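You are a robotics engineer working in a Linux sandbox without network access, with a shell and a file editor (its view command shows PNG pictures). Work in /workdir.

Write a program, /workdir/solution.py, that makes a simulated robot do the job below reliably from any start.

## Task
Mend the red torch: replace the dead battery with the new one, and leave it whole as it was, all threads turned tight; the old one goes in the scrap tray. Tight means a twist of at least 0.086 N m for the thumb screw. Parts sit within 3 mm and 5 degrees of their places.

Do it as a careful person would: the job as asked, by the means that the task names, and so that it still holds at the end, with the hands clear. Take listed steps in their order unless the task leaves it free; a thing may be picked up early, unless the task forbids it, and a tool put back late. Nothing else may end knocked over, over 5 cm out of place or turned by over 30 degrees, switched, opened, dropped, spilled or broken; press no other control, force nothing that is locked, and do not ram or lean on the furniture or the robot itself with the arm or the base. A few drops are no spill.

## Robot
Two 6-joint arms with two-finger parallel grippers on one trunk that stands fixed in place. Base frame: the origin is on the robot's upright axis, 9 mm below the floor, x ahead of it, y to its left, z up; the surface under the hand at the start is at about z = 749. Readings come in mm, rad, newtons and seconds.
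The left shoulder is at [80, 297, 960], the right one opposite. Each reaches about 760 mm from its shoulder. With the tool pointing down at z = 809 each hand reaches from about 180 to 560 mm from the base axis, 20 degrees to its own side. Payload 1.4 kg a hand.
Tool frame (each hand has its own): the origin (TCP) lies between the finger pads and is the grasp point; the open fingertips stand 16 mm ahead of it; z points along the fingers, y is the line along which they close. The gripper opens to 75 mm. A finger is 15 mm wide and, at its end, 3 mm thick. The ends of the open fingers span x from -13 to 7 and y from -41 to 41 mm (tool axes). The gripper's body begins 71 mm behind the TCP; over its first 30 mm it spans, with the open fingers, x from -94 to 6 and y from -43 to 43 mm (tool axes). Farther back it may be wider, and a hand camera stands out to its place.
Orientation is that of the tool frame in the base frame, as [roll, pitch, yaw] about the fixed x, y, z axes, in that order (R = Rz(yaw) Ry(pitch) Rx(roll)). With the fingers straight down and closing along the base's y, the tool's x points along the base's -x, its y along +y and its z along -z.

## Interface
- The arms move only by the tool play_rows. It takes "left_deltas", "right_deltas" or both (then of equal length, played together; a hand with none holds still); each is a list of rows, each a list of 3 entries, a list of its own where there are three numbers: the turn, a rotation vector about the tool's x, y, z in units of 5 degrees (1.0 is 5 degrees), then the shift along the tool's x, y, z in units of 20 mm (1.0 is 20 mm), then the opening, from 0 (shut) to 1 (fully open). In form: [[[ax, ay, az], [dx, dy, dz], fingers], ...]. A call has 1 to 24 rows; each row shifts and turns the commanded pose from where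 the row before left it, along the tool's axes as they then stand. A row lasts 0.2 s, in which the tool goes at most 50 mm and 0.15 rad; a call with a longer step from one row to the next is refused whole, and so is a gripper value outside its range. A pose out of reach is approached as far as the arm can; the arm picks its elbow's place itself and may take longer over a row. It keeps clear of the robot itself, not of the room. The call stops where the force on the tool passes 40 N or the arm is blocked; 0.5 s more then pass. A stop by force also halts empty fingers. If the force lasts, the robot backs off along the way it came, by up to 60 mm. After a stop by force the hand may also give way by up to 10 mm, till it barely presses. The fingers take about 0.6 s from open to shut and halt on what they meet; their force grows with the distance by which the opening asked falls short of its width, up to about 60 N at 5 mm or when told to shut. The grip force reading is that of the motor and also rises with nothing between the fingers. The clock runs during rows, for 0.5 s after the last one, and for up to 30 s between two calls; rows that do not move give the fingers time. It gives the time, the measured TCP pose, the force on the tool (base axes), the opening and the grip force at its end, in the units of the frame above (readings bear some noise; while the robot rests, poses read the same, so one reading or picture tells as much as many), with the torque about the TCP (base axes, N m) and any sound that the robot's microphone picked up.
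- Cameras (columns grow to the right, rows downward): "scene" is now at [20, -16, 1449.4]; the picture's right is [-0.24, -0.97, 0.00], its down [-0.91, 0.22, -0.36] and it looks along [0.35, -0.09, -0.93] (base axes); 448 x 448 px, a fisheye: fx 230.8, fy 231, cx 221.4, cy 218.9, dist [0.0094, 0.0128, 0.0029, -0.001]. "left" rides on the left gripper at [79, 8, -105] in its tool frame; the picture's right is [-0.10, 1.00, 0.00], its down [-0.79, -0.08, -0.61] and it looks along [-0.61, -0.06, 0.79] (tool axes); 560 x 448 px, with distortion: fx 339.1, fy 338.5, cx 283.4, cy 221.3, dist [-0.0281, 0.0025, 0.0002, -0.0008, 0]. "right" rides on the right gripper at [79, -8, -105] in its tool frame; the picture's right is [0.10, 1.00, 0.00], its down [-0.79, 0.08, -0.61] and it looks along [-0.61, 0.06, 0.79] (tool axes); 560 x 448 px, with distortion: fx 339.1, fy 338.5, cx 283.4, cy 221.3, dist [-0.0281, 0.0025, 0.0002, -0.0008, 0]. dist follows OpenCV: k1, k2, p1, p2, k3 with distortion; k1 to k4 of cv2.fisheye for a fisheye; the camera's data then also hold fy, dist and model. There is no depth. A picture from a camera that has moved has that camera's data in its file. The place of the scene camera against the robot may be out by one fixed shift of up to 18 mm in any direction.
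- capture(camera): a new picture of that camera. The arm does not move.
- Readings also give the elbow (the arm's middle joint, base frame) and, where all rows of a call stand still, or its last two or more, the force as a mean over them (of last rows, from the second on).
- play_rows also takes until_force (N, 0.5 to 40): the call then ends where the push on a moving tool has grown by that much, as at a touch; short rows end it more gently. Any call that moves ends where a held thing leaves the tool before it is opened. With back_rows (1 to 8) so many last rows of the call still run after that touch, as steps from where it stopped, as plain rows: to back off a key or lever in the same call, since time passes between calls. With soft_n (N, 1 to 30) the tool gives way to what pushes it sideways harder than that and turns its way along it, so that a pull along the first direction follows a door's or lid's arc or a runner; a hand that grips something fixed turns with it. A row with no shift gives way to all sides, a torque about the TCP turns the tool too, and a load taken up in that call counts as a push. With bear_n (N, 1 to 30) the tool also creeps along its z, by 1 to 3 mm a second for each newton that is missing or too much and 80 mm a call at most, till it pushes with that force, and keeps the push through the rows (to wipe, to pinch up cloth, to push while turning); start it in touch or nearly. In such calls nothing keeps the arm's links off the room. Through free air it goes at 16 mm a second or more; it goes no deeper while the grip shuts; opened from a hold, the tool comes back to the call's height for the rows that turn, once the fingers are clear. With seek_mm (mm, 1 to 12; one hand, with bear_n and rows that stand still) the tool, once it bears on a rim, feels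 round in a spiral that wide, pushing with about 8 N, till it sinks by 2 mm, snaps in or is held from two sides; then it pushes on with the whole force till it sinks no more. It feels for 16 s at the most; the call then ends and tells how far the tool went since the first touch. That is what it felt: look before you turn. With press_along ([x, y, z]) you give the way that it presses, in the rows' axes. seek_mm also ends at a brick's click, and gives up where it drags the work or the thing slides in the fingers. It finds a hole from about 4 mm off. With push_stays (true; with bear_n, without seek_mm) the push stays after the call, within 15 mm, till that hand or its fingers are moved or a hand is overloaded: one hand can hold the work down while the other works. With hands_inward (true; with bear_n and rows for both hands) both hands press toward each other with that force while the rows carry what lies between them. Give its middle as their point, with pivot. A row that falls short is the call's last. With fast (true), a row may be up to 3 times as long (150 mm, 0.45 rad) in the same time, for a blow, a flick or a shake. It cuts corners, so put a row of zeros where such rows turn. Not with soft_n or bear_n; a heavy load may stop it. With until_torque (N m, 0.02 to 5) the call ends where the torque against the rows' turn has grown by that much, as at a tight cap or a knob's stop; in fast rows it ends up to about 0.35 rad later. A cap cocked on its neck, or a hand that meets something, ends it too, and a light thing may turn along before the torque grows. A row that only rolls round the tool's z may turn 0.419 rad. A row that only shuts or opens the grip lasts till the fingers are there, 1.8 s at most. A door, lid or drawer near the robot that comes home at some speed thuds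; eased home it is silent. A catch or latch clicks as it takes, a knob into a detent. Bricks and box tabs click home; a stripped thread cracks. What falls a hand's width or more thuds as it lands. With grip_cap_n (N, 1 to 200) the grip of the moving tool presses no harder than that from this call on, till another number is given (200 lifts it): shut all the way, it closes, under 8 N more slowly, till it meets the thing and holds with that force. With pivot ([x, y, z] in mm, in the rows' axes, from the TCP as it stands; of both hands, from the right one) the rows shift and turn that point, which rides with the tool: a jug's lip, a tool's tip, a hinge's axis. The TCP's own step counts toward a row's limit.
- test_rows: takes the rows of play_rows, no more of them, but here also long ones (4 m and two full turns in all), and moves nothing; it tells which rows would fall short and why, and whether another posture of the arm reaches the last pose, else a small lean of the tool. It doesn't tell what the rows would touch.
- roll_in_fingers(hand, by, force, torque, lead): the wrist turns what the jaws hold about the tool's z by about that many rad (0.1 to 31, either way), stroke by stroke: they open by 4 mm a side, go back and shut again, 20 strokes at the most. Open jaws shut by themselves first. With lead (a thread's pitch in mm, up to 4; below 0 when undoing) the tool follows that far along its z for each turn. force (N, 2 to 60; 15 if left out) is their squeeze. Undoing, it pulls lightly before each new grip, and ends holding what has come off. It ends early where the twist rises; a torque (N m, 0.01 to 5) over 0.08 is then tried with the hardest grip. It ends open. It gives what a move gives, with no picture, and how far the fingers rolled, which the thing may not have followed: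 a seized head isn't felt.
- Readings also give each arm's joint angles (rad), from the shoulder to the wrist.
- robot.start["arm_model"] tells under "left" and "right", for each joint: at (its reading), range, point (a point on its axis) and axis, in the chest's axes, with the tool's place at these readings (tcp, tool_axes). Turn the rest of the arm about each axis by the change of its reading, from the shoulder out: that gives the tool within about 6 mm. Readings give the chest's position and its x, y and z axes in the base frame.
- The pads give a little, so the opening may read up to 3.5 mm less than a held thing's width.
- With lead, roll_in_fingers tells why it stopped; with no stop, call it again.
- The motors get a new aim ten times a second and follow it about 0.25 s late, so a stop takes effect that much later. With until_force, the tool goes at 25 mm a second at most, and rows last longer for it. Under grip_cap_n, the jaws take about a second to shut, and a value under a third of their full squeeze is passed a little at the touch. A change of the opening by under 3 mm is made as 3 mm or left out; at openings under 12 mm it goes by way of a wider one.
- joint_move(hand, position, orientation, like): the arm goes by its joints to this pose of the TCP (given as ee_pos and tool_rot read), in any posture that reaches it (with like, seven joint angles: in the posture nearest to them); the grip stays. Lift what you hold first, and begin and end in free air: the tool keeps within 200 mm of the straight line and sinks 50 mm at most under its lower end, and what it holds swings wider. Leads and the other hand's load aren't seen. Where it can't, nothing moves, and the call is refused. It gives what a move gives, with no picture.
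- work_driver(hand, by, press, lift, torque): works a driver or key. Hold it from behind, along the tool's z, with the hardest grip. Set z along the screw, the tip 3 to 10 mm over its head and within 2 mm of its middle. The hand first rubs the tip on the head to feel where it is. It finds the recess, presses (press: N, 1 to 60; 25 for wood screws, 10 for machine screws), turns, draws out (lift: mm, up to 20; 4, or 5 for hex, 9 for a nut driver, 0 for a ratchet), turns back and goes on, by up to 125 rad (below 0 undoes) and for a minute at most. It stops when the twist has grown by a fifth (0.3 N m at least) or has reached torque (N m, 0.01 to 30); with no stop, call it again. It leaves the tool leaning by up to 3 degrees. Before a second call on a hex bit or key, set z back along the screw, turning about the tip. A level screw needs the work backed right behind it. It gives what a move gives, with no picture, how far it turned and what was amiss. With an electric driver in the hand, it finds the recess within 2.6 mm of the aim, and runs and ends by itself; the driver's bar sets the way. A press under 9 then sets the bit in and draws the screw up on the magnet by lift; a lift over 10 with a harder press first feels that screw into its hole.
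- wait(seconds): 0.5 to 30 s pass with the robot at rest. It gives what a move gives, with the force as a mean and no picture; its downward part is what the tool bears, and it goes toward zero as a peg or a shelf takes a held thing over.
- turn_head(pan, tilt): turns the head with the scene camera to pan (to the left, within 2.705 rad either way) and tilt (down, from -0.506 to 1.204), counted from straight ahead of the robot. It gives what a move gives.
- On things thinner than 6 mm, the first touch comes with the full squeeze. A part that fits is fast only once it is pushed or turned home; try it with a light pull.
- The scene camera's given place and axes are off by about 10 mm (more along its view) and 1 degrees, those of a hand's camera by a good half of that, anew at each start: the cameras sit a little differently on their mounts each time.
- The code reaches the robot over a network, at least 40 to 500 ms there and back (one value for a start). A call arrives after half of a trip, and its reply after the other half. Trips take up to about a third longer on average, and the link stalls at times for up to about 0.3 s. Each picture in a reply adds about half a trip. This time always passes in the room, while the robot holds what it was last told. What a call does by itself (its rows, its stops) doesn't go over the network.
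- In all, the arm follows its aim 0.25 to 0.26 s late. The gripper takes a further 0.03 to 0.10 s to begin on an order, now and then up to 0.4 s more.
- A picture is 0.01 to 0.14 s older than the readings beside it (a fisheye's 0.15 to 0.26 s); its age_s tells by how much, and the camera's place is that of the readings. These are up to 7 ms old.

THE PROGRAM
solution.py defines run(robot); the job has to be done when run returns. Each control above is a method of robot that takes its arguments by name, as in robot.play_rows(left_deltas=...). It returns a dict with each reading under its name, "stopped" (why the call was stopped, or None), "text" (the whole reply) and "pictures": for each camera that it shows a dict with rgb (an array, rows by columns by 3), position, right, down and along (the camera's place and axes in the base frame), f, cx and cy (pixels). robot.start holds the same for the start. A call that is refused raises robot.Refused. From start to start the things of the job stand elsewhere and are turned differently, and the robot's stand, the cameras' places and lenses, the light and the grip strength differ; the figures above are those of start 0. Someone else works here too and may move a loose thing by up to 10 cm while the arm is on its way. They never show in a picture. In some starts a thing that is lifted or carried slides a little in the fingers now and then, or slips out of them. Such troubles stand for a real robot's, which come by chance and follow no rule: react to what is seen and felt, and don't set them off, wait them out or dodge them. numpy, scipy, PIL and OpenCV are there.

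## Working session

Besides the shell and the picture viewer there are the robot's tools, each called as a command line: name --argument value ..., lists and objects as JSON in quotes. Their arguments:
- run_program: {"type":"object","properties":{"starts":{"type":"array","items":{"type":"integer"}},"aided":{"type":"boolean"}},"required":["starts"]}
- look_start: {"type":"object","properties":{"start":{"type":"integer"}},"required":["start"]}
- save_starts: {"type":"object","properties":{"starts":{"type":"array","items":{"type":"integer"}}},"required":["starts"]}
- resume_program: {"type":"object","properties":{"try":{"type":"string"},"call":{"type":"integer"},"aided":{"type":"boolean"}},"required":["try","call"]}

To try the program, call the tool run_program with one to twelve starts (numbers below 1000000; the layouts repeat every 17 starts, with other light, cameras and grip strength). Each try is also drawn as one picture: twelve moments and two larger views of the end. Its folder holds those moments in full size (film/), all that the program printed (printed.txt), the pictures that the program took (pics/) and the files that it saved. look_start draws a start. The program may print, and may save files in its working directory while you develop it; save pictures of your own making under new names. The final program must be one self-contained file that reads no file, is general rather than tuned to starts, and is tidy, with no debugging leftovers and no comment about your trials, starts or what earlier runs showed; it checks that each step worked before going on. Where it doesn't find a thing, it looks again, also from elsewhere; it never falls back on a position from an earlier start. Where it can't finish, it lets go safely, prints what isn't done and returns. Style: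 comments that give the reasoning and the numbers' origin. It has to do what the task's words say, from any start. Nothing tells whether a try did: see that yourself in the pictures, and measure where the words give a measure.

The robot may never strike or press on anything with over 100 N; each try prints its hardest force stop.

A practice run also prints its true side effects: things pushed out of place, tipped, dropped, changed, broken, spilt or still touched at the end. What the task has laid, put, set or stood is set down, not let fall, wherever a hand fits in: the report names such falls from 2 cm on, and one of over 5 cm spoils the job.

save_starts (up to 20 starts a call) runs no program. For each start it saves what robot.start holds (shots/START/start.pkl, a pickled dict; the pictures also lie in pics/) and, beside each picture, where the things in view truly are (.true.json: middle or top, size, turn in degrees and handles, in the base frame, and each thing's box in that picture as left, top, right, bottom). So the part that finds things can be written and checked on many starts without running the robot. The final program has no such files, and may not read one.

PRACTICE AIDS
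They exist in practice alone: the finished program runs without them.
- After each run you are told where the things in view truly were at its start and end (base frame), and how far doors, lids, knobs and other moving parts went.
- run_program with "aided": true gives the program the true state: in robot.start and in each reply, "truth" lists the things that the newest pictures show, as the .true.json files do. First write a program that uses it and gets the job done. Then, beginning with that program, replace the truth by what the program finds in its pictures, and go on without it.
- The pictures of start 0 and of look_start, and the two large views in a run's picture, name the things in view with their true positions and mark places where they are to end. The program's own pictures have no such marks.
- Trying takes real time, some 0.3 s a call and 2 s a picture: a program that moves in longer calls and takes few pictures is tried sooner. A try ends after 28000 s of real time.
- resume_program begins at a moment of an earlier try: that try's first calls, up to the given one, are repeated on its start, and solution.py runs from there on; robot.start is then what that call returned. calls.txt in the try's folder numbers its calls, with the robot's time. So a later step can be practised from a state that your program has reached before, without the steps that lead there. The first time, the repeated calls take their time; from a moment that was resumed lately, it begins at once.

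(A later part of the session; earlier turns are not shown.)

run_program --starts '[612,613,614,615,616,621,624,625,626,627,628,643]' --aided true

```text
start 612: the program ran to its end; ended at 1005 s after 673 calls; force stops 0; side effects: none; picture: runs/088_start612/film.png
truly, at the start (base frame, mm): new battery middle [593.0, -122.0, 748.0], turned -117.0 degrees; case cover middle [435.0, 94.0, 793.0], turned -51.0 degrees; grip clip middle [449.0, 152.0, 776.0], turned -51.0 degrees; thumb screw middle [360.0, 163.0, 792.0], turned -51.0 degrees; thumb screw middle [450.0, 54.0, 792.0], turned -51.0 degrees; scrap tray top [452.0, -146.0, 737.0], turned -51.0 degrees; brown mailer right lid wing middle [189.0, 505.0, 735.0], turned to 0.0 degrees (shut 90.0, open 0.0); brown mailer lid middle [129.0, 578.0, 735.0], turned to -0.0 degrees (shut 90.0, open 0.0); brown mailer tuck flap middle [189.0, 628.0, 735.0], turned to -0.0 degrees (shut 90.0, open 0.0); brown mailer back wall middle [66.0, 527.0, 735.0], turned to -0.0 degrees (shut 90.0, open 0.0); brown mailer right inner wall middle [119.0, 332.0, 735.0], turned to -0.0 degrees (shut 90.0, open 0.0); scrap tray middle [452.0, -146.0, 746.0], turned -51.0 degrees; leaflet middle [327.0, 760.0, 866.0], turned -51.0 degrees; torch body middle [435.0, 94.0, 770.0], turned -51.0 degrees; brown mailer middle [2.0, 474.0, 735.0], turned -51.0 degrees; brown mailer left lid wing middle [69.0, 652.0, 735.0], turned to 0.0 degrees (shut 90.0, open 0.0)
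truly, at the end (base frame, mm): case cover middle [436.0, 93.0, 793.0], turned -51.0 degrees; grip clip middle [450.0, 152.0, 776.0], turned -51.0 degrees; thumb screw middle [450.0, 54.0, 792.0], turned -53.0 degrees; dead battery middle [451.0, -148.0, 752.0], turned -50.0 degrees; scrap tray top [452.0, -146.0, 737.0], turned -51.0 degrees; brown mailer right lid wing middle [189.0, 505.0, 735.0], turned to 0.0 degrees (shut 90.0, open 0.0); scrap tray middle [452.0, -146.0, 746.0], turned -51.0 degrees; brown mailer lid middle [129.0, 578.0, 735.0], turned to -0.0 degrees (shut 90.0, open 0.0); brown mailer tuck flap middle [189.0, 628.0, 735.0], turned to -0.0 degrees (shut 90.0, open 0.0); brown mailer back wall middle [66.0, 527.0, 735.0], turned to -0.0 degrees (shut 90.0, open 0.0); leaflet middle [327.0, 760.0, 866.0], turned -51.0 degrees; brown mailer middle [2.0, 474.0, 735.0], turned -51.0 degrees; brown mailer left lid wing middle [69.0, 652.0, 735.0], turned to 0.0 degrees (shut 90.0, open 0.0); brown mailer left back ear middle [0.0, 605.0, 735.0], turned to 0.0 degrees (shut 90.0, open 0.0); torch body middle [436.0, 94.0, 770.0], turned -51.0 degrees; brown mailer front wall middle [-62.0, 422.0, 735.0], turned to 0.0 degrees (shut 90.0, open 0.0)
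truly, parts that move: brown mailer right lid wing turns from 90 (shut) to 0 (open) degrees: 0 at the start, 0 to 0 on the way, 0 at the end; brown mailer lid turns from 90 (shut) to 0 (open) degrees: -0 at the start, -0 to -0 on the way, -0 at the end; brown mailer tuck flap turns from 90 (shut) to 0 (open) degrees: -0 at the start, -0 to -0 on the way, -0 at the end; brown mailer back wall turns from 90 (shut) to 0 (open) degrees: -0 at the start, -0 to -0 on the way, -0 at the end; brown mailer right inner wall turns from 90 (shut) to 0 (open) degrees: -0 at the start, -0 to -0 on the way, -0 at the end; brown mailer left lid wing turns from 90 (shut) to 0 (open) degrees: 0 at the start, 0 to 0 on the way, 0 at the end; brown mailer right back ear turns from 90 (shut) to 0 (open) degrees: 0 at the start, 0 to 0 on the way, 0 at the end; brown mailer right wall top turns from 90 (shut) to 0 (open) degrees: -0 at the start, -0 to -0 on the way, -0 at the end

start 613: the program ran to its end; ended at 906 s after 666 calls; force stops 0; side effects: none; picture: runs/088_start613/film.png
truly, at the start (base frame, mm): new battery middle [636.0, 26.0, 752.0], turned -160.0 degrees; case cover middle [467.0, 171.0, 796.0], turned -47.0 degrees; grip clip middle [477.0, 230.0, 780.0], turned -47.0 degrees; thumb screw middle [387.0, 235.0, 795.0], turned -47.0 degrees; thumb screw middle [484.0, 132.0, 795.0], turned -47.0 degrees; scrap tray top [500.0, -67.0, 741.0], turned -47.0 degrees; torch body middle [467.0, 171.0, 773.0], turned -47.0 degrees; scrap tray middle [500.0, -67.0, 749.0], turned -47.0 degrees; leaflet middle [627.0, 430.0, 869.0], turned -44.0 degrees; brown mailer right lid wing middle [195.0, 565.0, 738.0], turned to 0.0 degrees (shut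 90.0, open 0.0)
truly, at the end (base frame, mm): case cover middle [467.0, 171.0, 796.0], turned -47.0 degrees; grip clip middle [477.0, 230.0, 780.0], turned -47.0 degrees; thumb screw middle [483.0, 132.0, 795.0], turned -46.0 degrees; dead battery middle [497.0, -65.0, 756.0], turned -47.0 degrees; scrap tray top [500.0, -67.0, 741.0], turned -47.0 degrees; brown mailer right lid wing middle [195.0, 565.0, 738.0], turned to 0.0 degrees (shut 90.0, open 0.0); brown mailer right back ear middle [139.0, 503.0, 738.0], turned to 0.0 degrees (shut 90.0, open 0.0); leaflet middle [627.0, 430.0, 869.0], turned -44.0 degrees; scrap tray middle [500.0, -67.0, 749.0], turned -47.0 degrees; brown mailer lid middle [130.0, 635.0, 738.0], turned to -0.0 degrees (shut 90.0, open 0.0); brown mailer back wall middle [70.0, 579.0, 738.0], turned to -0.0 degrees (shut 90.0, open 0.0); brown mailer tuck flap middle [186.0, 688.0, 738.0], turned to -0.0 degrees (shut 90.0, open 0.0); torch body middle [467.0, 171.0, 773.0], turned -47.0 degrees; brown mailer middle [10.0, 522.0, 738.0], turned -47.0 degrees; leaflet middle [315.0, 829.0, 869.0], turned -47.0 degrees; brown mailer front wall middle [-51.0, 465.0, 738.0], turned to 0.0 degrees (shut 90.0, open 0.0)
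truly, parts that move: brown mailer right lid wing turns from 90 (shut) to 0 (open) degrees: 0 at the start, 0 to 0 on the way, 0 at the end; brown mailer lid turns from 90 (shut) to 0 (open) degrees: -0 at the start, -0 to -0 on the way, -0 at the end; brown mailer back wall turns from 90 (shut) to 0 (open) degrees: -0 at the start, -0 to -0 on the way, -0 at the end; brown mailer tuck flap turns from 90 (shut) to 0 (open) degrees: -0 at the start, -0 to -0 on the way, -0 at the end; brown mailer front wall turns from 90 (shut) to 0 (open) degrees: 0 at the start, 0 to 0 on the way, 0 at the end; brown mailer right back ear turns from 90 (shut) to 0 (open) degrees: 0 at the start, 0 to 0 on the way, 0 at the end; brown mailer right inner wall turns from 90 (shut) to 0 (open) degrees: -0 at the start, -0 to -0 on the way, -0 at the end; brown mailer right wall top turns from 90 (shut) to 0 (open) degrees: -0 at the start, -0 to -0 on the way, -0 at the end

start 614: the program ran to its end; ended at 1108 s after 813 calls; force stops 0; side effects: none; picture: runs/088_start614/film.png
truly, at the start (base frame, mm): new battery middle [685.0, -13.0, 758.0], turned -2.0 degrees; case cover middle [500.0, 73.0, 802.0], turned -41.0 degrees; grip clip middle [504.0, 133.0, 786.0], turned -41.0 degrees; thumb screw middle [414.0, 130.0, 801.0], turned -41.0 degrees; thumb screw middle [520.0, 36.0, 801.0], turned -41.0 degrees; scrap tray top [555.0, -161.0, 747.0], turned -41.0 degrees; brown mailer right lid wing middle [191.0, 439.0, 744.0], turned to 0.0 degrees (shut 90.0, open 0.0); brown mailer tuck flap middle [171.0, 561.0, 744.0], turned to -0.0 degrees (shut 90.0, open 0.0); brown mailer lid middle [119.0, 502.0, 744.0], turned to -0.0 degrees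 (shut 90.0, open 0.0); leaflet middle [285.0, 714.0, 875.0], turned -41.0 degrees; scrap tray middle [555.0, -161.0, 755.0], turned -41.0 degrees; torch body middle [500.0, 73.0, 779.0], turned -41.0 degrees; brown mailer right inner wall middle [149.0, 257.0, 744.0], turned to -0.0 degrees (shut 90.0, open 0.0); brown mailer left lid wing middle [48.0, 565.0, 744.0], turned to 0.0 degrees (shut 90.0, open 0.0); brown mailer left back ear middle [-12.0, 508.0, 744.0], turned to 0.0 degrees (shut 90.0, open 0.0); brown mailer front wall middle [-44.0, 317.0, 744.0], turned to 0.0 degrees (shut 90.0, open 0.0)
truly, at the end (base frame, mm): case cover middle [500.0, 74.0, 802.0], turned -41.0 degrees; grip clip middle [504.0, 133.0, 786.0], turned -41.0 degrees; thumb screw middle [520.0, 36.0, 801.0], turned -49.0 degrees; dead battery middle [556.0, -163.0, 762.0], turned -41.0 degrees; scrap tray top [555.0, -161.0, 747.0], turned -41.0 degrees; brown mailer right lid wing middle [191.0, 439.0, 744.0], turned to 0.0 degrees (shut 90.0, open 0.0); brown mailer tuck flap middle [171.0, 561.0, 744.0], turned to -0.0 degrees (shut 90.0, open 0.0); brown mailer lid middle [119.0, 502.0, 744.0], turned to -0.0 degrees (shut 90.0, open 0.0); leaflet middle [285.0, 714.0, 875.0], turned -41.0 degrees; brown mailer left lid wing middle [48.0, 565.0, 744.0], turned to 0.0 degrees (shut 90.0, open 0.0); brown mailer left back ear middle [-12.0, 508.0, 744.0], turned to 0.0 degrees (shut 90.0, open 0.0); scrap tray middle [555.0, -161.0, 755.0], turned -41.0 degrees; brown mailer front wall middle [-44.0, 317.0, 744.0], turned to 0.0 degrees (shut 90.0, open 0.0); brown mailer left outer wall middle [-75.0, 455.0, 744.0], turned to -0.0 degrees (shut 90.0, open 0.0)
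truly, parts that move: brown mailer right lid wing turns from 90 (shut) to 0 (open) degrees: 0 at the start, 0 to 0 on the way, 0 at the end; brown mailer tuck flap turns from 90 (shut) to 0 (open) degrees: -0 at the start, -0 to -0 on the way, -0 at the end; brown mailer lid turns from 90 (shut) to 0 (open) degrees: -0 at the start, -0 to -0 on the way, -0 at the end; brown mailer right inner wall turns from 90 (shut) to 0 (open) degrees: -0 at the start, -0 to -0 on the way, -0 at the end; brown mailer left lid wing turns from 90 (shut) to 0 (open) degrees: 0 at the start, 0 to 0 on the way, 0 at the end; brown mailer left back ear turns from 90 (shut) to 0 (open) degrees: 0 at the start, 0 to 0 on the way, 0 at the end; brown mailer front wall turns from 90 (shut) to 0 (open) degrees: 0 at the start, 0 to 0 on the way, 0 at the end; brown mailer left outer wall turns from 90 (shut) to 0 (open) degrees: -0 at the start, -0 to -0 on the way, -0 at the end

start 615: the program ran to its end; ended at 1149 s after 371 calls; force stops 0; side effects: none; picture: runs/088_start615/film.png
truly, at the start (base frame, mm): new battery middle [609.0, 179.0, 760.0], turned -48.0 degrees; case cover middle [464.0, 163.0, 804.0], turned -42.0 degrees; grip clip middle [469.0, 223.0, 788.0], turned -42.0 degrees; thumb screw middle [378.0, 220.0, 803.0], turned -42.0 degrees; thumb screw middle [484.0, 126.0, 803.0], turned -42.0 degrees; scrap tray top [517.0, -71.0, 749.0], turned -42.0 degrees; torch body middle [464.0, 163.0, 782.0], turned -42.0 degrees; scrap tray middle [517.0, -71.0, 757.0], turned -42.0 degrees
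truly, at the end (base frame, mm): new battery middle [433.0, 170.0, 783.0], turned -42.0 degrees; side lamp middle [361.0, 464.0, 749.0], turned -26.0 degrees; case cover middle [350.0, 65.0, 764.0], turned -42.0 degrees; battery keeper middle [456.0, 246.0, 750.0], turned 5.0 degrees; grip clip middle [355.0, 125.0, 756.0], turned -42.0 degrees; dead battery middle [516.0, -73.0, 764.0], turned -42.0 degrees; scrap tray top [517.0, -71.0, 749.0], turned -42.0 degrees; scrap tray middle [517.0, -71.0, 757.0], turned -42.0 degrees; torch body middle [468.0, 159.0, 782.0], turned -42.0 degrees; brown mailer right lid wing middle [158.0, 532.0, 746.0], turned to 0.0 degrees (shut 90.0, open 0.0); brown mailer lid middle [87.0, 596.0, 746.0], turned to -0.0 degrees (shut 90.0, open 0.0); brown mailer tuck flap middle [139.0, 653.0, 746.0], turned to -0.0 degrees (shut 90.0, open 0.0); brown mailer back wall middle [33.0, 535.0, 746.0], turned to -0.0 degrees (shut 90.0, open 0.0); brown mailer middle [-23.0, 473.0, 746.0], turned -42.0 degrees; leaflet middle [255.0, 805.0, 877.0], turned -42.0 degrees; leaflet middle [713.0, 353.0, 877.0], turned -41.0 degrees
truly, parts that move: brown mailer lid turns from 90 (shut) to 0 (open) degrees: -0 at the start, -0 to -0 on the way, -0 at the end; brown mailer tuck flap turns from 90 (shut) to 0 (open) degrees: -0 at the start, -0 to -0 on the way, -0 at the end; brown mailer back wall turns from 90 (shut) to 0 (open) degrees: -0 at the start, -0 to -0 on the way, -0 at the end; brown mailer left lid wing turns from 90 (shut) to 0 (open) degrees: 0 at the start, 0 to 0 on the way, 0 at the end; brown mailer right lid wing turns from 90 (shut) to 0 (open) degrees: 0 at the start, 0 to 0 on the way, 0 at the end; brown mailer right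 inner wall turns from 90 (shut) to 0 (open) degrees: -0 at the start, -0 to -0 on the way, -0 at the end; brown mailer right wall top turns from 90 (shut) to 0 (open) degrees: -0 at the start, -0 to -0 on the way, -0 at the end; brown mailer right outer wall turns from 90 (shut) to 0 (open) degrees: -0 at the start, -0 to -0 on the way, -0 at the end
360 the keeper has tipped over
367 d can take the keeper from where it is to where it has to go
369 d can take the keeper from where it is to where it has to go
371 d can take the keeper from where it is to where it has to go
FAILED RuntimeError('too many')

start 616: the program ran to its end; ended at 1015 s after 661 calls; force stops 0; side effects: none; picture: runs/088_start616/film.png
truly, at the start (base frame, mm): new battery middle [581.0, -5.0, 748.0], turned 52.0 degrees; case cover middle [421.0, 136.0, 792.0], turned -46.0 degrees; grip clip middle [430.0, 195.0, 776.0], turned -46.0 degrees; thumb screw middle [340.0, 200.0, 791.0], turned -46.0 degrees; thumb screw middle [438.0, 97.0, 791.0], turned -46.0 degrees; scrap tray top [456.0, -102.0, 737.0], turned -46.0 degrees; scrap tray middle [456.0, -102.0, 745.0], turned -46.0 degrees; torch body middle [421.0, 136.0, 770.0], turned -46.0 degrees
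truly, at the end (base frame, mm): case cover middle [420.0, 136.0, 792.0], turned -46.0 degrees; grip clip middle [430.0, 195.0, 776.0], turned -46.0 degrees; thumb screw middle [438.0, 97.0, 791.0], turned -163.0 degrees; dead battery middle [456.0, -103.0, 752.0], turned -46.0 degrees; scrap tray top [456.0, -102.0, 737.0], turned -46.0 degrees; scrap tray middle [456.0, -102.0, 745.0], turned -46.0 degrees; brown mailer tuck flap middle [134.0, 650.0, 734.0], turned to -0.0 degrees (shut 90.0, open 0.0); brown mailer lid middle [78.0, 596.0, 734.0], turned to -0.0 degrees (shut 90.0, open 0.0); torch body middle [420.0, 136.0, 770.0], turned -46.0 degrees; brown mailer back wall middle [20.0, 540.0, 734.0], turned to -0.0 degrees (shut 90.0, open 0.0); leaflet middle [261.0, 792.0, 865.0], turned -46.0 degrees; brown mailer middle [-40.0, 482.0, 734.0], turned -46.0 degrees
truly, parts that move: brown mailer tuck flap turns from 90 (shut) to 0 (open) degrees: -0 at the start, -0 to -0 on the way, -0 at the end; brown mailer lid turns from 90 (shut) to 0 (open) degrees: -0 at the start, -0 to -0 on the way, -0 at the end; brown mailer back wall turns from 90 (shut) to 0 (open) degrees: -0 at the start, -0 to -0 on the way, -0 at the end; brown mailer right lid wing turns from 90 (shut) to 0 (open) degrees: 0 at the start, 0 to 0 on the way, 0 at the end; brown mailer right inner wall turns from 90 (shut) to 0 (open) degrees: -0 at the start, -0 to -0 on the way, -0 at the end; brown mailer right back ear turns from 90 (shut) to 0 (open) degrees: 0 at the start, 0 to 0 on the way, 0 at the end; brown mailer front wall turns from 90 (shut) to 0 (open) degrees: 0 at the start, 0 to 0 on the way, 0 at the end; brown mailer left lid wing turns from 90 (shut) to 0 (open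) degrees: 0 at the start, 0 to 0 on the way, 0 at the end

start 621: the program ran to its end; ended at 979 s after 726 calls; force stops 0; side effects: none; picture: runs/088_start621/film.png
truly, at the start (base frame, mm): new battery middle [706.0, -31.0, 764.0], turned 80.0 degrees; case cover middle [546.0, 158.0, 809.0], turned -51.0 degrees; grip clip middle [560.0, 216.0, 793.0], turned -51.0 degrees; thumb screw middle [470.0, 228.0, 808.0], turned -51.0 degrees; scrap tray top [561.0, -82.0, 753.0], turned -51.0 degrees; brown mailer right back ear middle [242.0, 512.0, 751.0], turned to 0.0 degrees (shut 90.0, open 0.0); brown mailer right outer wall middle [187.0, 451.0, 751.0], turned to -0.0 degrees (shut 90.0, open 0.0); brown mailer right wall top middle [209.0, 424.0, 751.0], turned to -0.0 degrees (shut 90.0, open 0.0); brown mailer right inner wall middle [230.0, 398.0, 751.0], turned to -0.0 degrees (shut 90.0, open 0.0); brown mailer right lid wing middle [302.0, 570.0, 751.0], turned to 0.0 degrees (shut 90.0, open 0.0); brown mailer back wall middle [179.0, 593.0, 751.0], turned to -0.0 degrees (shut 90.0, open 0.0); brown mailer middle [114.0, 540.0, 751.0], turned -51.0 degrees; brown mailer lid middle [242.0, 644.0, 751.0], turned to -0.0 degrees (shut 90.0, open 0.0); brown mailer tuck flap middle [302.0, 693.0, 751.0], turned to -0.0 degrees (shut 90.0, open 0.0); brown mailer left lid wing middle [182.0, 718.0, 751.0], turned to 0.0 degrees (shut 90.0, open 0.0); scrap tray middle [561.0, -82.0, 762.0], turned -51.0 degrees
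truly, at the end (base frame, mm): case cover middle [546.0, 158.0, 809.0], turned -51.0 degrees; grip clip middle [559.0, 216.0, 793.0], turned -51.0 degrees; thumb screw middle [470.0, 228.0, 808.0], turned 177.0 degrees; thumb screw middle [559.0, 118.0, 808.0], turned -43.0 degrees; dead battery middle [562.0, -83.0, 769.0], turned -50.0 degrees; scrap tray top [561.0, -82.0, 753.0], turned -51.0 degrees; brown mailer right inner wall middle [230.0, 398.0, 751.0], turned to -0.0 degrees (shut 90.0, open 0.0); brown mailer right wall top middle [209.0, 424.0, 751.0], turned to -0.0 degrees (shut 90.0, open 0.0); brown mailer right back ear middle [242.0, 512.0, 751.0], turned to 0.0 degrees (shut 90.0, open 0.0); brown mailer right outer wall middle [187.0, 451.0, 751.0], turned to -0.0 degrees (shut 90.0, open 0.0); brown mailer right lid wing middle [302.0, 570.0, 751.0], turned to 0.0 degrees (shut 90.0, open 0.0); brown mailer back wall middle [179.0, 593.0, 751.0], turned to -0.0 degrees (shut 90.0, open 0.0); brown mailer middle [114.0, 540.0, 751.0], turned -51.0 degrees; brown mailer lid middle [242.0, 644.0, 751.0], turned to -0.0 degrees (shut 90.0, open 0.0); brown mailer tuck flap middle [302.0, 693.0, 751.0], turned to -0.0 degrees (shut 90.0, open 0.0); brown mailer left lid wing middle [182.0, 718.0, 751.0], turned to 0.0 degrees (shut 90.0, open 0.0)
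truly, parts that move: brown mailer right back ear turns from 90 (shut) to 0 (open) degrees: 0 at the start, 0 to 0 on the way, 0 at the end; brown mailer right outer wall turns from 90 (shut) to 0 (open) degrees: -0 at the start, -0 to -0 on the way, -0 at the end; brown mailer right wall top turns from 90 (shut) to 0 (open) degrees: -0 at the start, -0 to -0 on the way, -0 at the end; brown mailer right inner wall turns from 90 (shut) to 0 (open) degrees: -0 at the start, -0 to -0 on the way, -0 at the end; brown mailer right lid wing turns from 90 (shut) to 0 (open) degrees: 0 at the start, 0 to 0 on the way, 0 at the end; brown mailer back wall turns from 90 (shut) to 0 (open) degrees: -0 at the start, -0 to -0 on the way, -0 at the end; brown mailer lid turns from 90 (shut) to 0 (open) degrees: -0 at the start, -0 to -0 on the way, -0 at the end; brown mailer tuck flap turns from 90 (shut) to 0 (open) degrees: -0 at the start, -0 to -0 on the way, -0 at the end

start 624: the program ran to its end; ended at 888 s after 650 calls; force stops 0; side effects: none; picture: runs/088_start624/film.png
truly, at the start (base frame, mm): new battery middle [619.0, 25.0, 746.0], turned 102.0 degrees; case cover middle [422.0, 137.0, 791.0], turned -46.0 degrees; grip clip middle [431.0, 196.0, 775.0], turned -46.0 degrees; thumb screw middle [340.0, 200.0, 790.0], turned -46.0 degrees; thumb screw middle [439.0, 98.0, 790.0], turned -46.0 degrees; scrap tray top [458.0, -101.0, 735.0], turned -46.0 degrees; torch body middle [422.0, 137.0, 768.0], turned -46.0 degrees; scrap tray middle [458.0, -101.0, 744.0], turned -46.0 degrees; leaflet middle [728.0, 277.0, 864.0], turned -45.0 degrees
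truly, at the end (base frame, mm): case cover middle [421.0, 137.0, 791.0], turned -46.0 degrees; grip clip middle [430.0, 196.0, 775.0], turned -46.0 degrees; thumb screw middle [438.0, 98.0, 790.0], turned -177.0 degrees; dead battery middle [457.0, -104.0, 751.0], turned -46.0 degrees; scrap tray top [458.0, -101.0, 735.0], turned -46.0 degrees; brown mailer right lid wing middle [142.0, 526.0, 733.0], turned to 0.0 degrees (shut 90.0, open 0.0); scrap tray middle [458.0, -101.0, 744.0], turned -46.0 degrees; brown mailer lid middle [76.0, 595.0, 733.0], turned to -0.0 degrees (shut 90.0, open 0.0); torch body middle [421.0, 137.0, 768.0], turned -46.0 degrees; brown mailer back wall middle [18.0, 538.0, 733.0], turned to -0.0 degrees (shut 90.0, open 0.0); leaflet middle [258.0, 792.0, 864.0], turned -46.0 degrees; brown mailer middle [-42.0, 480.0, 733.0], turned -46.0 degrees
truly, parts that move: brown mailer tuck flap turns from 90 (shut) to 0 (open) degrees: -0 at the start, -0 to -0 on the way, -0 at the end; brown mailer lid turns from 90 (shut) to 0 (open) degrees: -0 at the start, -0 to -0 on the way, -0 at the end; brown mailer back wall turns from 90 (shut) to 0 (open) degrees: -0 at the start, -0 to -0 on the way, -0 at the end; brown mailer right lid wing turns from 90 (shut) to 0 (open) degrees: 0 at the start, 0 to 0 on the way, 0 at the end; brown mailer right inner wall turns from 90 (shut) to 0 (open) degrees: -0 at the start, -0 to -0 on the way, -0 at the end; brown mailer right back ear turns from 90 (shut) to 0 (open) degrees: 0 at the start, 0 to 0 on the way, 0 at the end; brown mailer right wall top turns from 90 (shut) to 0 (open) degrees: -0 at the start, -0 to -0 on the way, -0 at the end; brown mailer right outer wall turns from 90 (shut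) to 0 (open) degrees: -0 at the start, -0 to -0 on the way, -0 at the end

start 625: the program ran to its end; ended at 1182 s after 780 calls; force stops 0; side effects: none; picture: runs/088_start625/film.png
truly, at the start (base frame, mm): new battery middle [717.0, 6.0, 758.0], turned 4.0 degrees; case cover middle [478.0, 69.0, 803.0], turned -42.0 degrees; grip clip middle [483.0, 128.0, 787.0], turned -42.0 degrees; thumb screw middle [392.0, 126.0, 802.0], turned -42.0 degrees; thumb screw middle [498.0, 31.0, 802.0], turned -42.0 degrees; scrap tray top [532.0, -166.0, 747.0], turned -42.0 degrees; torch body middle [478.0, 69.0, 780.0], turned -42.0 degrees; scrap tray middle [532.0, -166.0, 756.0], turned -42.0 degrees
truly, at the end (base frame, mm): case cover middle [478.0, 69.0, 803.0], turned -41.0 degrees; grip clip middle [482.0, 129.0, 787.0], turned -41.0 degrees; thumb screw middle [392.0, 126.0, 802.0], turned -177.0 degrees; thumb screw middle [498.0, 32.0, 802.0], turned -46.0 degrees; dead battery middle [530.0, -167.0, 762.0], turned -41.0 degrees; scrap tray top [532.0, -166.0, 747.0], turned -42.0 degrees; brown mailer right lid wing middle [171.0, 437.0, 745.0], turned to 0.0 degrees (shut 90.0, open 0.0); brown mailer tuck flap middle [152.0, 558.0, 745.0], turned to -0.0 degrees (shut 90.0, open 0.0); brown mailer lid middle [100.0, 500.0, 745.0], turned to -0.0 degrees (shut 90.0, open 0.0); leaflet middle [267.0, 710.0, 876.0], turned -42.0 degrees; brown mailer left lid wing middle [29.0, 563.0, 745.0], turned to 0.0 degrees (shut 90.0, open 0.0); scrap tray middle [532.0, -166.0, 756.0], turned -42.0 degrees; brown mailer left back ear middle [-32.0, 506.0, 745.0], turned to 0.0 degrees (shut 90.0, open 0.0); brown mailer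 front wall middle [-64.0, 315.0, 745.0], turned to 0.0 degrees (shut 90.0, open 0.0)
truly, parts that move: brown mailer tuck flap turns from 90 (shut) to 0 (open) degrees: -0 at the start, -0 to -0 on the way, -0 at the end; brown mailer lid turns from 90 (shut) to 0 (open) degrees: -0 at the start, -0 to -0 on the way, -0 at the end; brown mailer left lid wing turns from 90 (shut) to 0 (open) degrees: 0 at the start, 0 to 0 on the way, 0 at the end; brown mailer left back ear turns from 90 (shut) to 0 (open) degrees: 0 at the start, 0 to 0 on the way, 0 at the end; brown mailer right inner wall turns from 90 (shut) to 0 (open) degrees: -0 at the start, -0 to -0 on the way, -0 at the end; brown mailer right wall top turns from 90 (shut) to 0 (open) degrees: -0 at the start, -0 to -0 on the way, -0 at the end; brown mailer right outer wall turns from 90 (shut) to 0 (open) degrees: -0 at the start, -0 to -0 on the way, -0 at the end; brown mailer right back ear turns from 90 (shut) to 0 (open) degrees: 0 at the start, 0 to 0 on the way, 0 at the end

start 626: the program ran to its end; ended at 1047 s after 707 calls; force stops 0; side effects: none; picture: runs/088_start626/film.png
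truly, at the start (base frame, mm): new battery middle [679.0, -26.0, 765.0], turned 146.0 degrees; case cover middle [472.0, 124.0, 809.0], turned -42.0 degrees; grip clip middle [477.0, 183.0, 793.0], turned -42.0 degrees; thumb screw middle [387.0, 182.0, 808.0], turned -42.0 degrees; scrap tray top [524.0, -111.0, 754.0], turned -42.0 degrees; torch body middle [472.0, 124.0, 787.0], turned -42.0 degrees; scrap tray middle [524.0, -111.0, 762.0], turned -42.0 degrees; leaflet middle [701.0, 262.0, 882.0], turned -27.0 degrees
truly, at the end (base frame, mm): case cover middle [472.0, 124.0, 809.0], turned -42.0 degrees; grip clip middle [477.0, 183.0, 793.0], turned -42.0 degrees; thumb screw middle [491.0, 86.0, 808.0], turned -26.0 degrees; dead battery middle [521.0, -112.0, 769.0], turned -43.0 degrees; scrap tray top [524.0, -111.0, 754.0], turned -42.0 degrees; brown mailer right lid wing middle [169.0, 495.0, 751.0], turned to 0.0 degrees (shut 90.0, open 0.0); brown mailer lid middle [98.0, 559.0, 751.0], turned to -0.0 degrees (shut 90.0, open 0.0); brown mailer tuck flap middle [151.0, 616.0, 751.0], turned to -0.0 degrees (shut 90.0, open 0.0); brown mailer back wall middle [44.0, 499.0, 751.0], turned to -0.0 degrees (shut 90.0, open 0.0); leaflet middle [268.0, 767.0, 882.0], turned -42.0 degrees; brown mailer middle [-12.0, 437.0, 751.0], turned -42.0 degrees; torch body middle [471.0, 124.0, 787.0], turned -42.0 degrees; brown mailer left lid wing middle [28.0, 622.0, 751.0], turned to 0.0 degrees (shut 90.0, open 0.0); scrap tray middle [524.0, -111.0, 762.0], turned -42.0 degrees; brown mailer left back ear middle [-33.0, 566.0, 751.0], turned to 0.0 degrees (shut 90.0, open 0.0); leaflet middle [701.0, 262.0, 882.0], turned -27.0 degrees
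truly, parts that move: brown mailer lid turns from 90 (shut) to 0 (open) degrees: -0 at the start, -0 to -0 on the way, -0 at the end; brown mailer tuck flap turns from 90 (shut) to 0 (open) degrees: -0 at the start, -0 to -0 on the way, -0 at the end; brown mailer back wall turns from 90 (shut) to 0 (open) degrees: -0 at the start, -0 to -0 on the way, -0 at the end; brown mailer left lid wing turns from 90 (shut) to 0 (open) degrees: 0 at the start, 0 to 0 on the way, 0 at the end; brown mailer left back ear turns from 90 (shut) to 0 (open) degrees: 0 at the start, 0 to 0 on the way, 0 at the end; brown mailer front wall turns from 90 (shut) to 0 (open) degrees: 0 at the start, 0 to 0 on the way, 0 at the end; brown mailer right lid wing turns from 90 (shut) to 0 (open) degrees: 0 at the start, 0 to 0 on the way, 0 at the end; brown mailer right inner wall turns from 90 (shut) to 0 (open) degrees: -0 at the start, -0 to -0 on the way, -0 at the end

start 627: the program ran to its end; ended at 1172 s after 762 calls; force stops 0; side effects: none; picture: runs/088_start627/film.png
truly, at the start (base frame, mm): new battery middle [661.0, -97.0, 753.0], turned -56.0 degrees; case cover middle [505.0, 65.0, 798.0], turned -39.0 degrees; grip clip middle [507.0, 125.0, 781.0], turned -39.0 degrees; thumb screw middle [417.0, 118.0, 797.0], turned -39.0 degrees; thumb screw middle [527.0, 29.0, 797.0], turned -39.0 degrees; scrap tray top [570.0, -167.0, 742.0], turned -39.0 degrees; brown mailer right lid wing middle [182.0, 418.0, 740.0], turned to 0.0 degrees (shut 90.0, open 0.0); brown mailer tuck flap middle [156.0, 538.0, 740.0], turned to -0.0 degrees (shut 90.0, open 0.0); leaflet middle [265.0, 696.0, 871.0], turned -39.0 degrees; brown mailer left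 lid wing middle [34.0, 538.0, 740.0], turned to 0.0 degrees (shut 90.0, open 0.0); brown mailer right inner wall middle [147.0, 235.0, 740.0], turned to -0.0 degrees (shut 90.0, open 0.0); torch body middle [505.0, 65.0, 775.0], turned -39.0 degrees; scrap tray middle [570.0, -167.0, 751.0], turned -39.0 degrees; brown mailer left outer wall middle [-85.0, 422.0, 740.0], turned to -0.0 degrees (shut 90.0, open 0.0); brown mailer front wall middle [-48.0, 286.0, 740.0], turned to 0.0 degrees (shut 90.0, open 0.0); brown mailer left wall top middle [-112.0, 444.0, 740.0], turned to -0.0 degrees (shut 90.0, open 0.0)
truly, at the end (base frame, mm): case cover middle [505.0, 65.0, 798.0], turned -39.0 degrees; grip clip middle [507.0, 124.0, 781.0], turned -39.0 degrees; thumb screw middle [527.0, 28.0, 797.0], turned -30.0 degrees; dead battery middle [570.0, -168.0, 757.0], turned -39.0 degrees; scrap tray top [570.0, -167.0, 742.0], turned -39.0 degrees; brown mailer right lid wing middle [182.0, 418.0, 740.0], turned to 0.0 degrees (shut 90.0, open 0.0); brown mailer tuck flap middle [156.0, 538.0, 740.0], turned to -0.0 degrees (shut 90.0, open 0.0); leaflet middle [265.0, 696.0, 871.0], turned -39.0 degrees; brown mailer left lid wing middle [34.0, 538.0, 740.0], turned to 0.0 degrees (shut 90.0, open 0.0); scrap tray middle [570.0, -167.0, 751.0], turned -39.0 degrees; brown mailer front wall middle [-48.0, 286.0, 740.0], turned to 0.0 degrees (shut 90.0, open 0.0)
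truly, parts that move: brown mailer right lid wing turns from 90 (shut) to 0 (open) degrees: 0 at the start, 0 to 0 on the way, 0 at the end; brown mailer tuck flap turns from 90 (shut) to 0 (open) degrees: -0 at the start, -0 to -0 on the way, -0 at the end; brown mailer left lid wing turns from 90 (shut) to 0 (open) degrees: 0 at the start, 0 to 0 on the way, 0 at the end; brown mailer right inner wall turns from 90 (shut) to 0 (open) degrees: -0 at the start, -0 to -0 on the way, -0 at the end; brown mailer left outer wall turns from 90 (shut) to 0 (open) degrees: -0 at the start, -0 to -0 on the way, -0 at the end; brown mailer front wall turns from 90 (shut) to 0 (open) degrees: 0 at the start, 0 to 0 on the way, 0 at the end; brown mailer left wall top turns from 90 (shut) to 0 (open) degrees: -0 at the start, -0 to -0 on the way, -0 at the end; brown mailer right back ear turns from 90 (shut) to 0 (open) degrees: 0 at the start, 0 to 0 on the way, 0 at the end

start 628: the program ran to its end; ended at 878 s after 662 calls; force stops 0; side effects: none; picture: runs/088_start628/film.png
truly, at the start (base frame, mm): new battery middle [642.0, 160.0, 747.0], turned 121.0 degrees; case cover middle [450.0, 148.0, 792.0], turned -38.0 degrees; grip clip middle [452.0, 208.0, 775.0], turned -38.0 degrees; thumb screw middle [361.0, 200.0, 791.0], turned -38.0 degrees; scrap tray top [518.0, -83.0, 736.0], turned -38.0 degrees; torch body middle [450.0, 148.0, 769.0], turned -38.0 degrees; scrap tray middle [518.0, -83.0, 745.0], turned -38.0 degrees; leaflet middle [612.0, 400.0, 865.0], turned -42.0 degrees
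truly, at the end (base frame, mm): case cover middle [450.0, 148.0, 792.0], turned -38.0 degrees; grip clip middle [451.0, 208.0, 775.0], turned -38.0 degrees; thumb screw middle [472.0, 112.0, 791.0], turned -70.0 degrees; dead battery middle [520.0, -85.0, 751.0], turned -38.0 degrees; scrap tray top [518.0, -83.0, 736.0], turned -38.0 degrees; leaflet middle [612.0, 400.0, 865.0], turned -42.0 degrees; brown mailer tuck flap middle [95.0, 617.0, 734.0], turned to -0.0 degrees (shut 90.0, open 0.0); brown mailer lid middle [47.0, 556.0, 734.0], turned to -0.0 degrees (shut 90.0, open 0.0); torch body middle [450.0, 148.0, 769.0], turned -38.0 degrees; brown mailer back wall middle [-3.0, 492.0, 734.0], turned to -0.0 degrees (shut 90.0, open 0.0); leaflet middle [201.0, 776.0, 865.0], turned -38.0 degrees; brown mailer middle [-54.0, 427.0, 734.0], turned -38.0 degrees
truly, parts that move: brown mailer tuck flap turns from 90 (shut) to 0 (open) degrees: -0 at the start, -0 to -0 on the way, -0 at the end; brown mailer lid turns from 90 (shut) to 0 (open) degrees: -0 at the start, -0 to -0 on the way, -0 at the end; brown mailer back wall turns from 90 (shut) to 0 (open) degrees: -0 at the start, -0 to -0 on the way, -0 at the end; brown mailer right lid wing turns from 90 (shut) to 0 (open) degrees: 0 at the start, 0 to 0 on the way, 0 at the end; brown mailer right inner wall turns from 90 (shut) to 0 (open) degrees: -0 at the start, -0 to -0 on the way, -0 at the end; brown mailer right wall top turns from 90 (shut) to 0 (open) degrees: -0 at the start, -0 to -0 on the way, -0 at the end; brown mailer right outer wall turns from 90 (shut) to 0 (open) degrees: -0 at the start, -0 to -0 on the way, -0 at the end; brown mailer right back ear turns from 90 (shut) to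 0 (open) degrees: 0 at the start, 0 to 0 on the way, 0 at the end

start 643: the program ran to its end; ended at 1010 s after 690 calls; force stops 0; side effects: none; picture: runs/088_start643/film.png
truly, at the start (base frame, mm): new battery middle [679.0, -26.0, 757.0], turned 146.0 degrees; case cover middle [472.0, 124.0, 802.0], turned -42.0 degrees; grip clip middle [477.0, 183.0, 785.0], turned -42.0 degrees; thumb screw middle [387.0, 182.0, 801.0], turned -42.0 degrees; scrap tray top [524.0, -111.0, 746.0], turned -42.0 degrees; torch body middle [472.0, 124.0, 779.0], turned -42.0 degrees; scrap tray middle [524.0, -111.0, 755.0], turned -42.0 degrees; leaflet middle [701.0, 262.0, 875.0], turned -27.0 degrees
truly, at the end (base frame, mm): case cover middle [472.0, 124.0, 802.0], turned -42.0 degrees; grip clip middle [477.0, 183.0, 785.0], turned -42.0 degrees; thumb screw middle [386.0, 181.0, 801.0], turned -171.0 degrees; thumb screw middle [492.0, 86.0, 801.0], turned -23.0 degrees; dead battery middle [522.0, -112.0, 761.0], turned -42.0 degrees; scrap tray top [524.0, -111.0, 746.0], turned -42.0 degrees; brown mailer right lid wing middle [169.0, 495.0, 744.0], turned to 0.0 degrees (shut 90.0, open 0.0); brown mailer lid middle [98.0, 559.0, 744.0], turned to -0.0 degrees (shut 90.0, open 0.0); brown mailer tuck flap middle [151.0, 616.0, 744.0], turned to -0.0 degrees (shut 90.0, open 0.0); brown mailer back wall middle [44.0, 499.0, 744.0], turned to -0.0 degrees (shut 90.0, open 0.0); leaflet middle [268.0, 767.0, 875.0], turned -42.0 degrees; torch body middle [472.0, 124.0, 779.0], turned -42.0 degrees; brown mailer left lid wing middle [28.0, 622.0, 744.0], turned to 0.0 degrees (shut 90.0, open 0.0); scrap tray middle [524.0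, -111.0, 755.0], turned -42.0 degrees; leaflet middle [701.0, 262.0, 875.0], turned -27.0 degrees; brown mailer left back ear middle [-33.0, 566.0, 744.0], turned to 0.0 degrees (shut 90.0, open 0.0)
truly, parts that move: brown mailer lid turns from 90 (shut) to 0 (open) degrees: -0 at the start, -0 to -0 on the way, -0 at the end; brown mailer tuck flap turns from 90 (shut) to 0 (open) degrees: -0 at the start, -0 to -0 on the way, -0 at the end; brown mailer back wall turns from 90 (shut) to 0 (open) degrees: -0 at the start, -0 to -0 on the way, -0 at the end; brown mailer left lid wing turns from 90 (shut) to 0 (open) degrees: 0 at the start, 0 to 0 on the way, 0 at the end; brown mailer left back ear turns from 90 (shut) to 0 (open) degrees: 0 at the start, 0 to 0 on the way, 0 at the end; brown mailer front wall turns from 90 (shut) to 0 (open) degrees: 0 at the start, 0 to 0 on the way, 0 at the end; brown mailer right lid wing turns from 90 (shut) to 0 (open) degrees: 0 at the start, 0 to 0 on the way, 0 at the end; brown mailer right inner wall turns from 90 (shut) to 0 (open) degrees: -0 at the start, -0 to -0 on the way, -0 at the end
```

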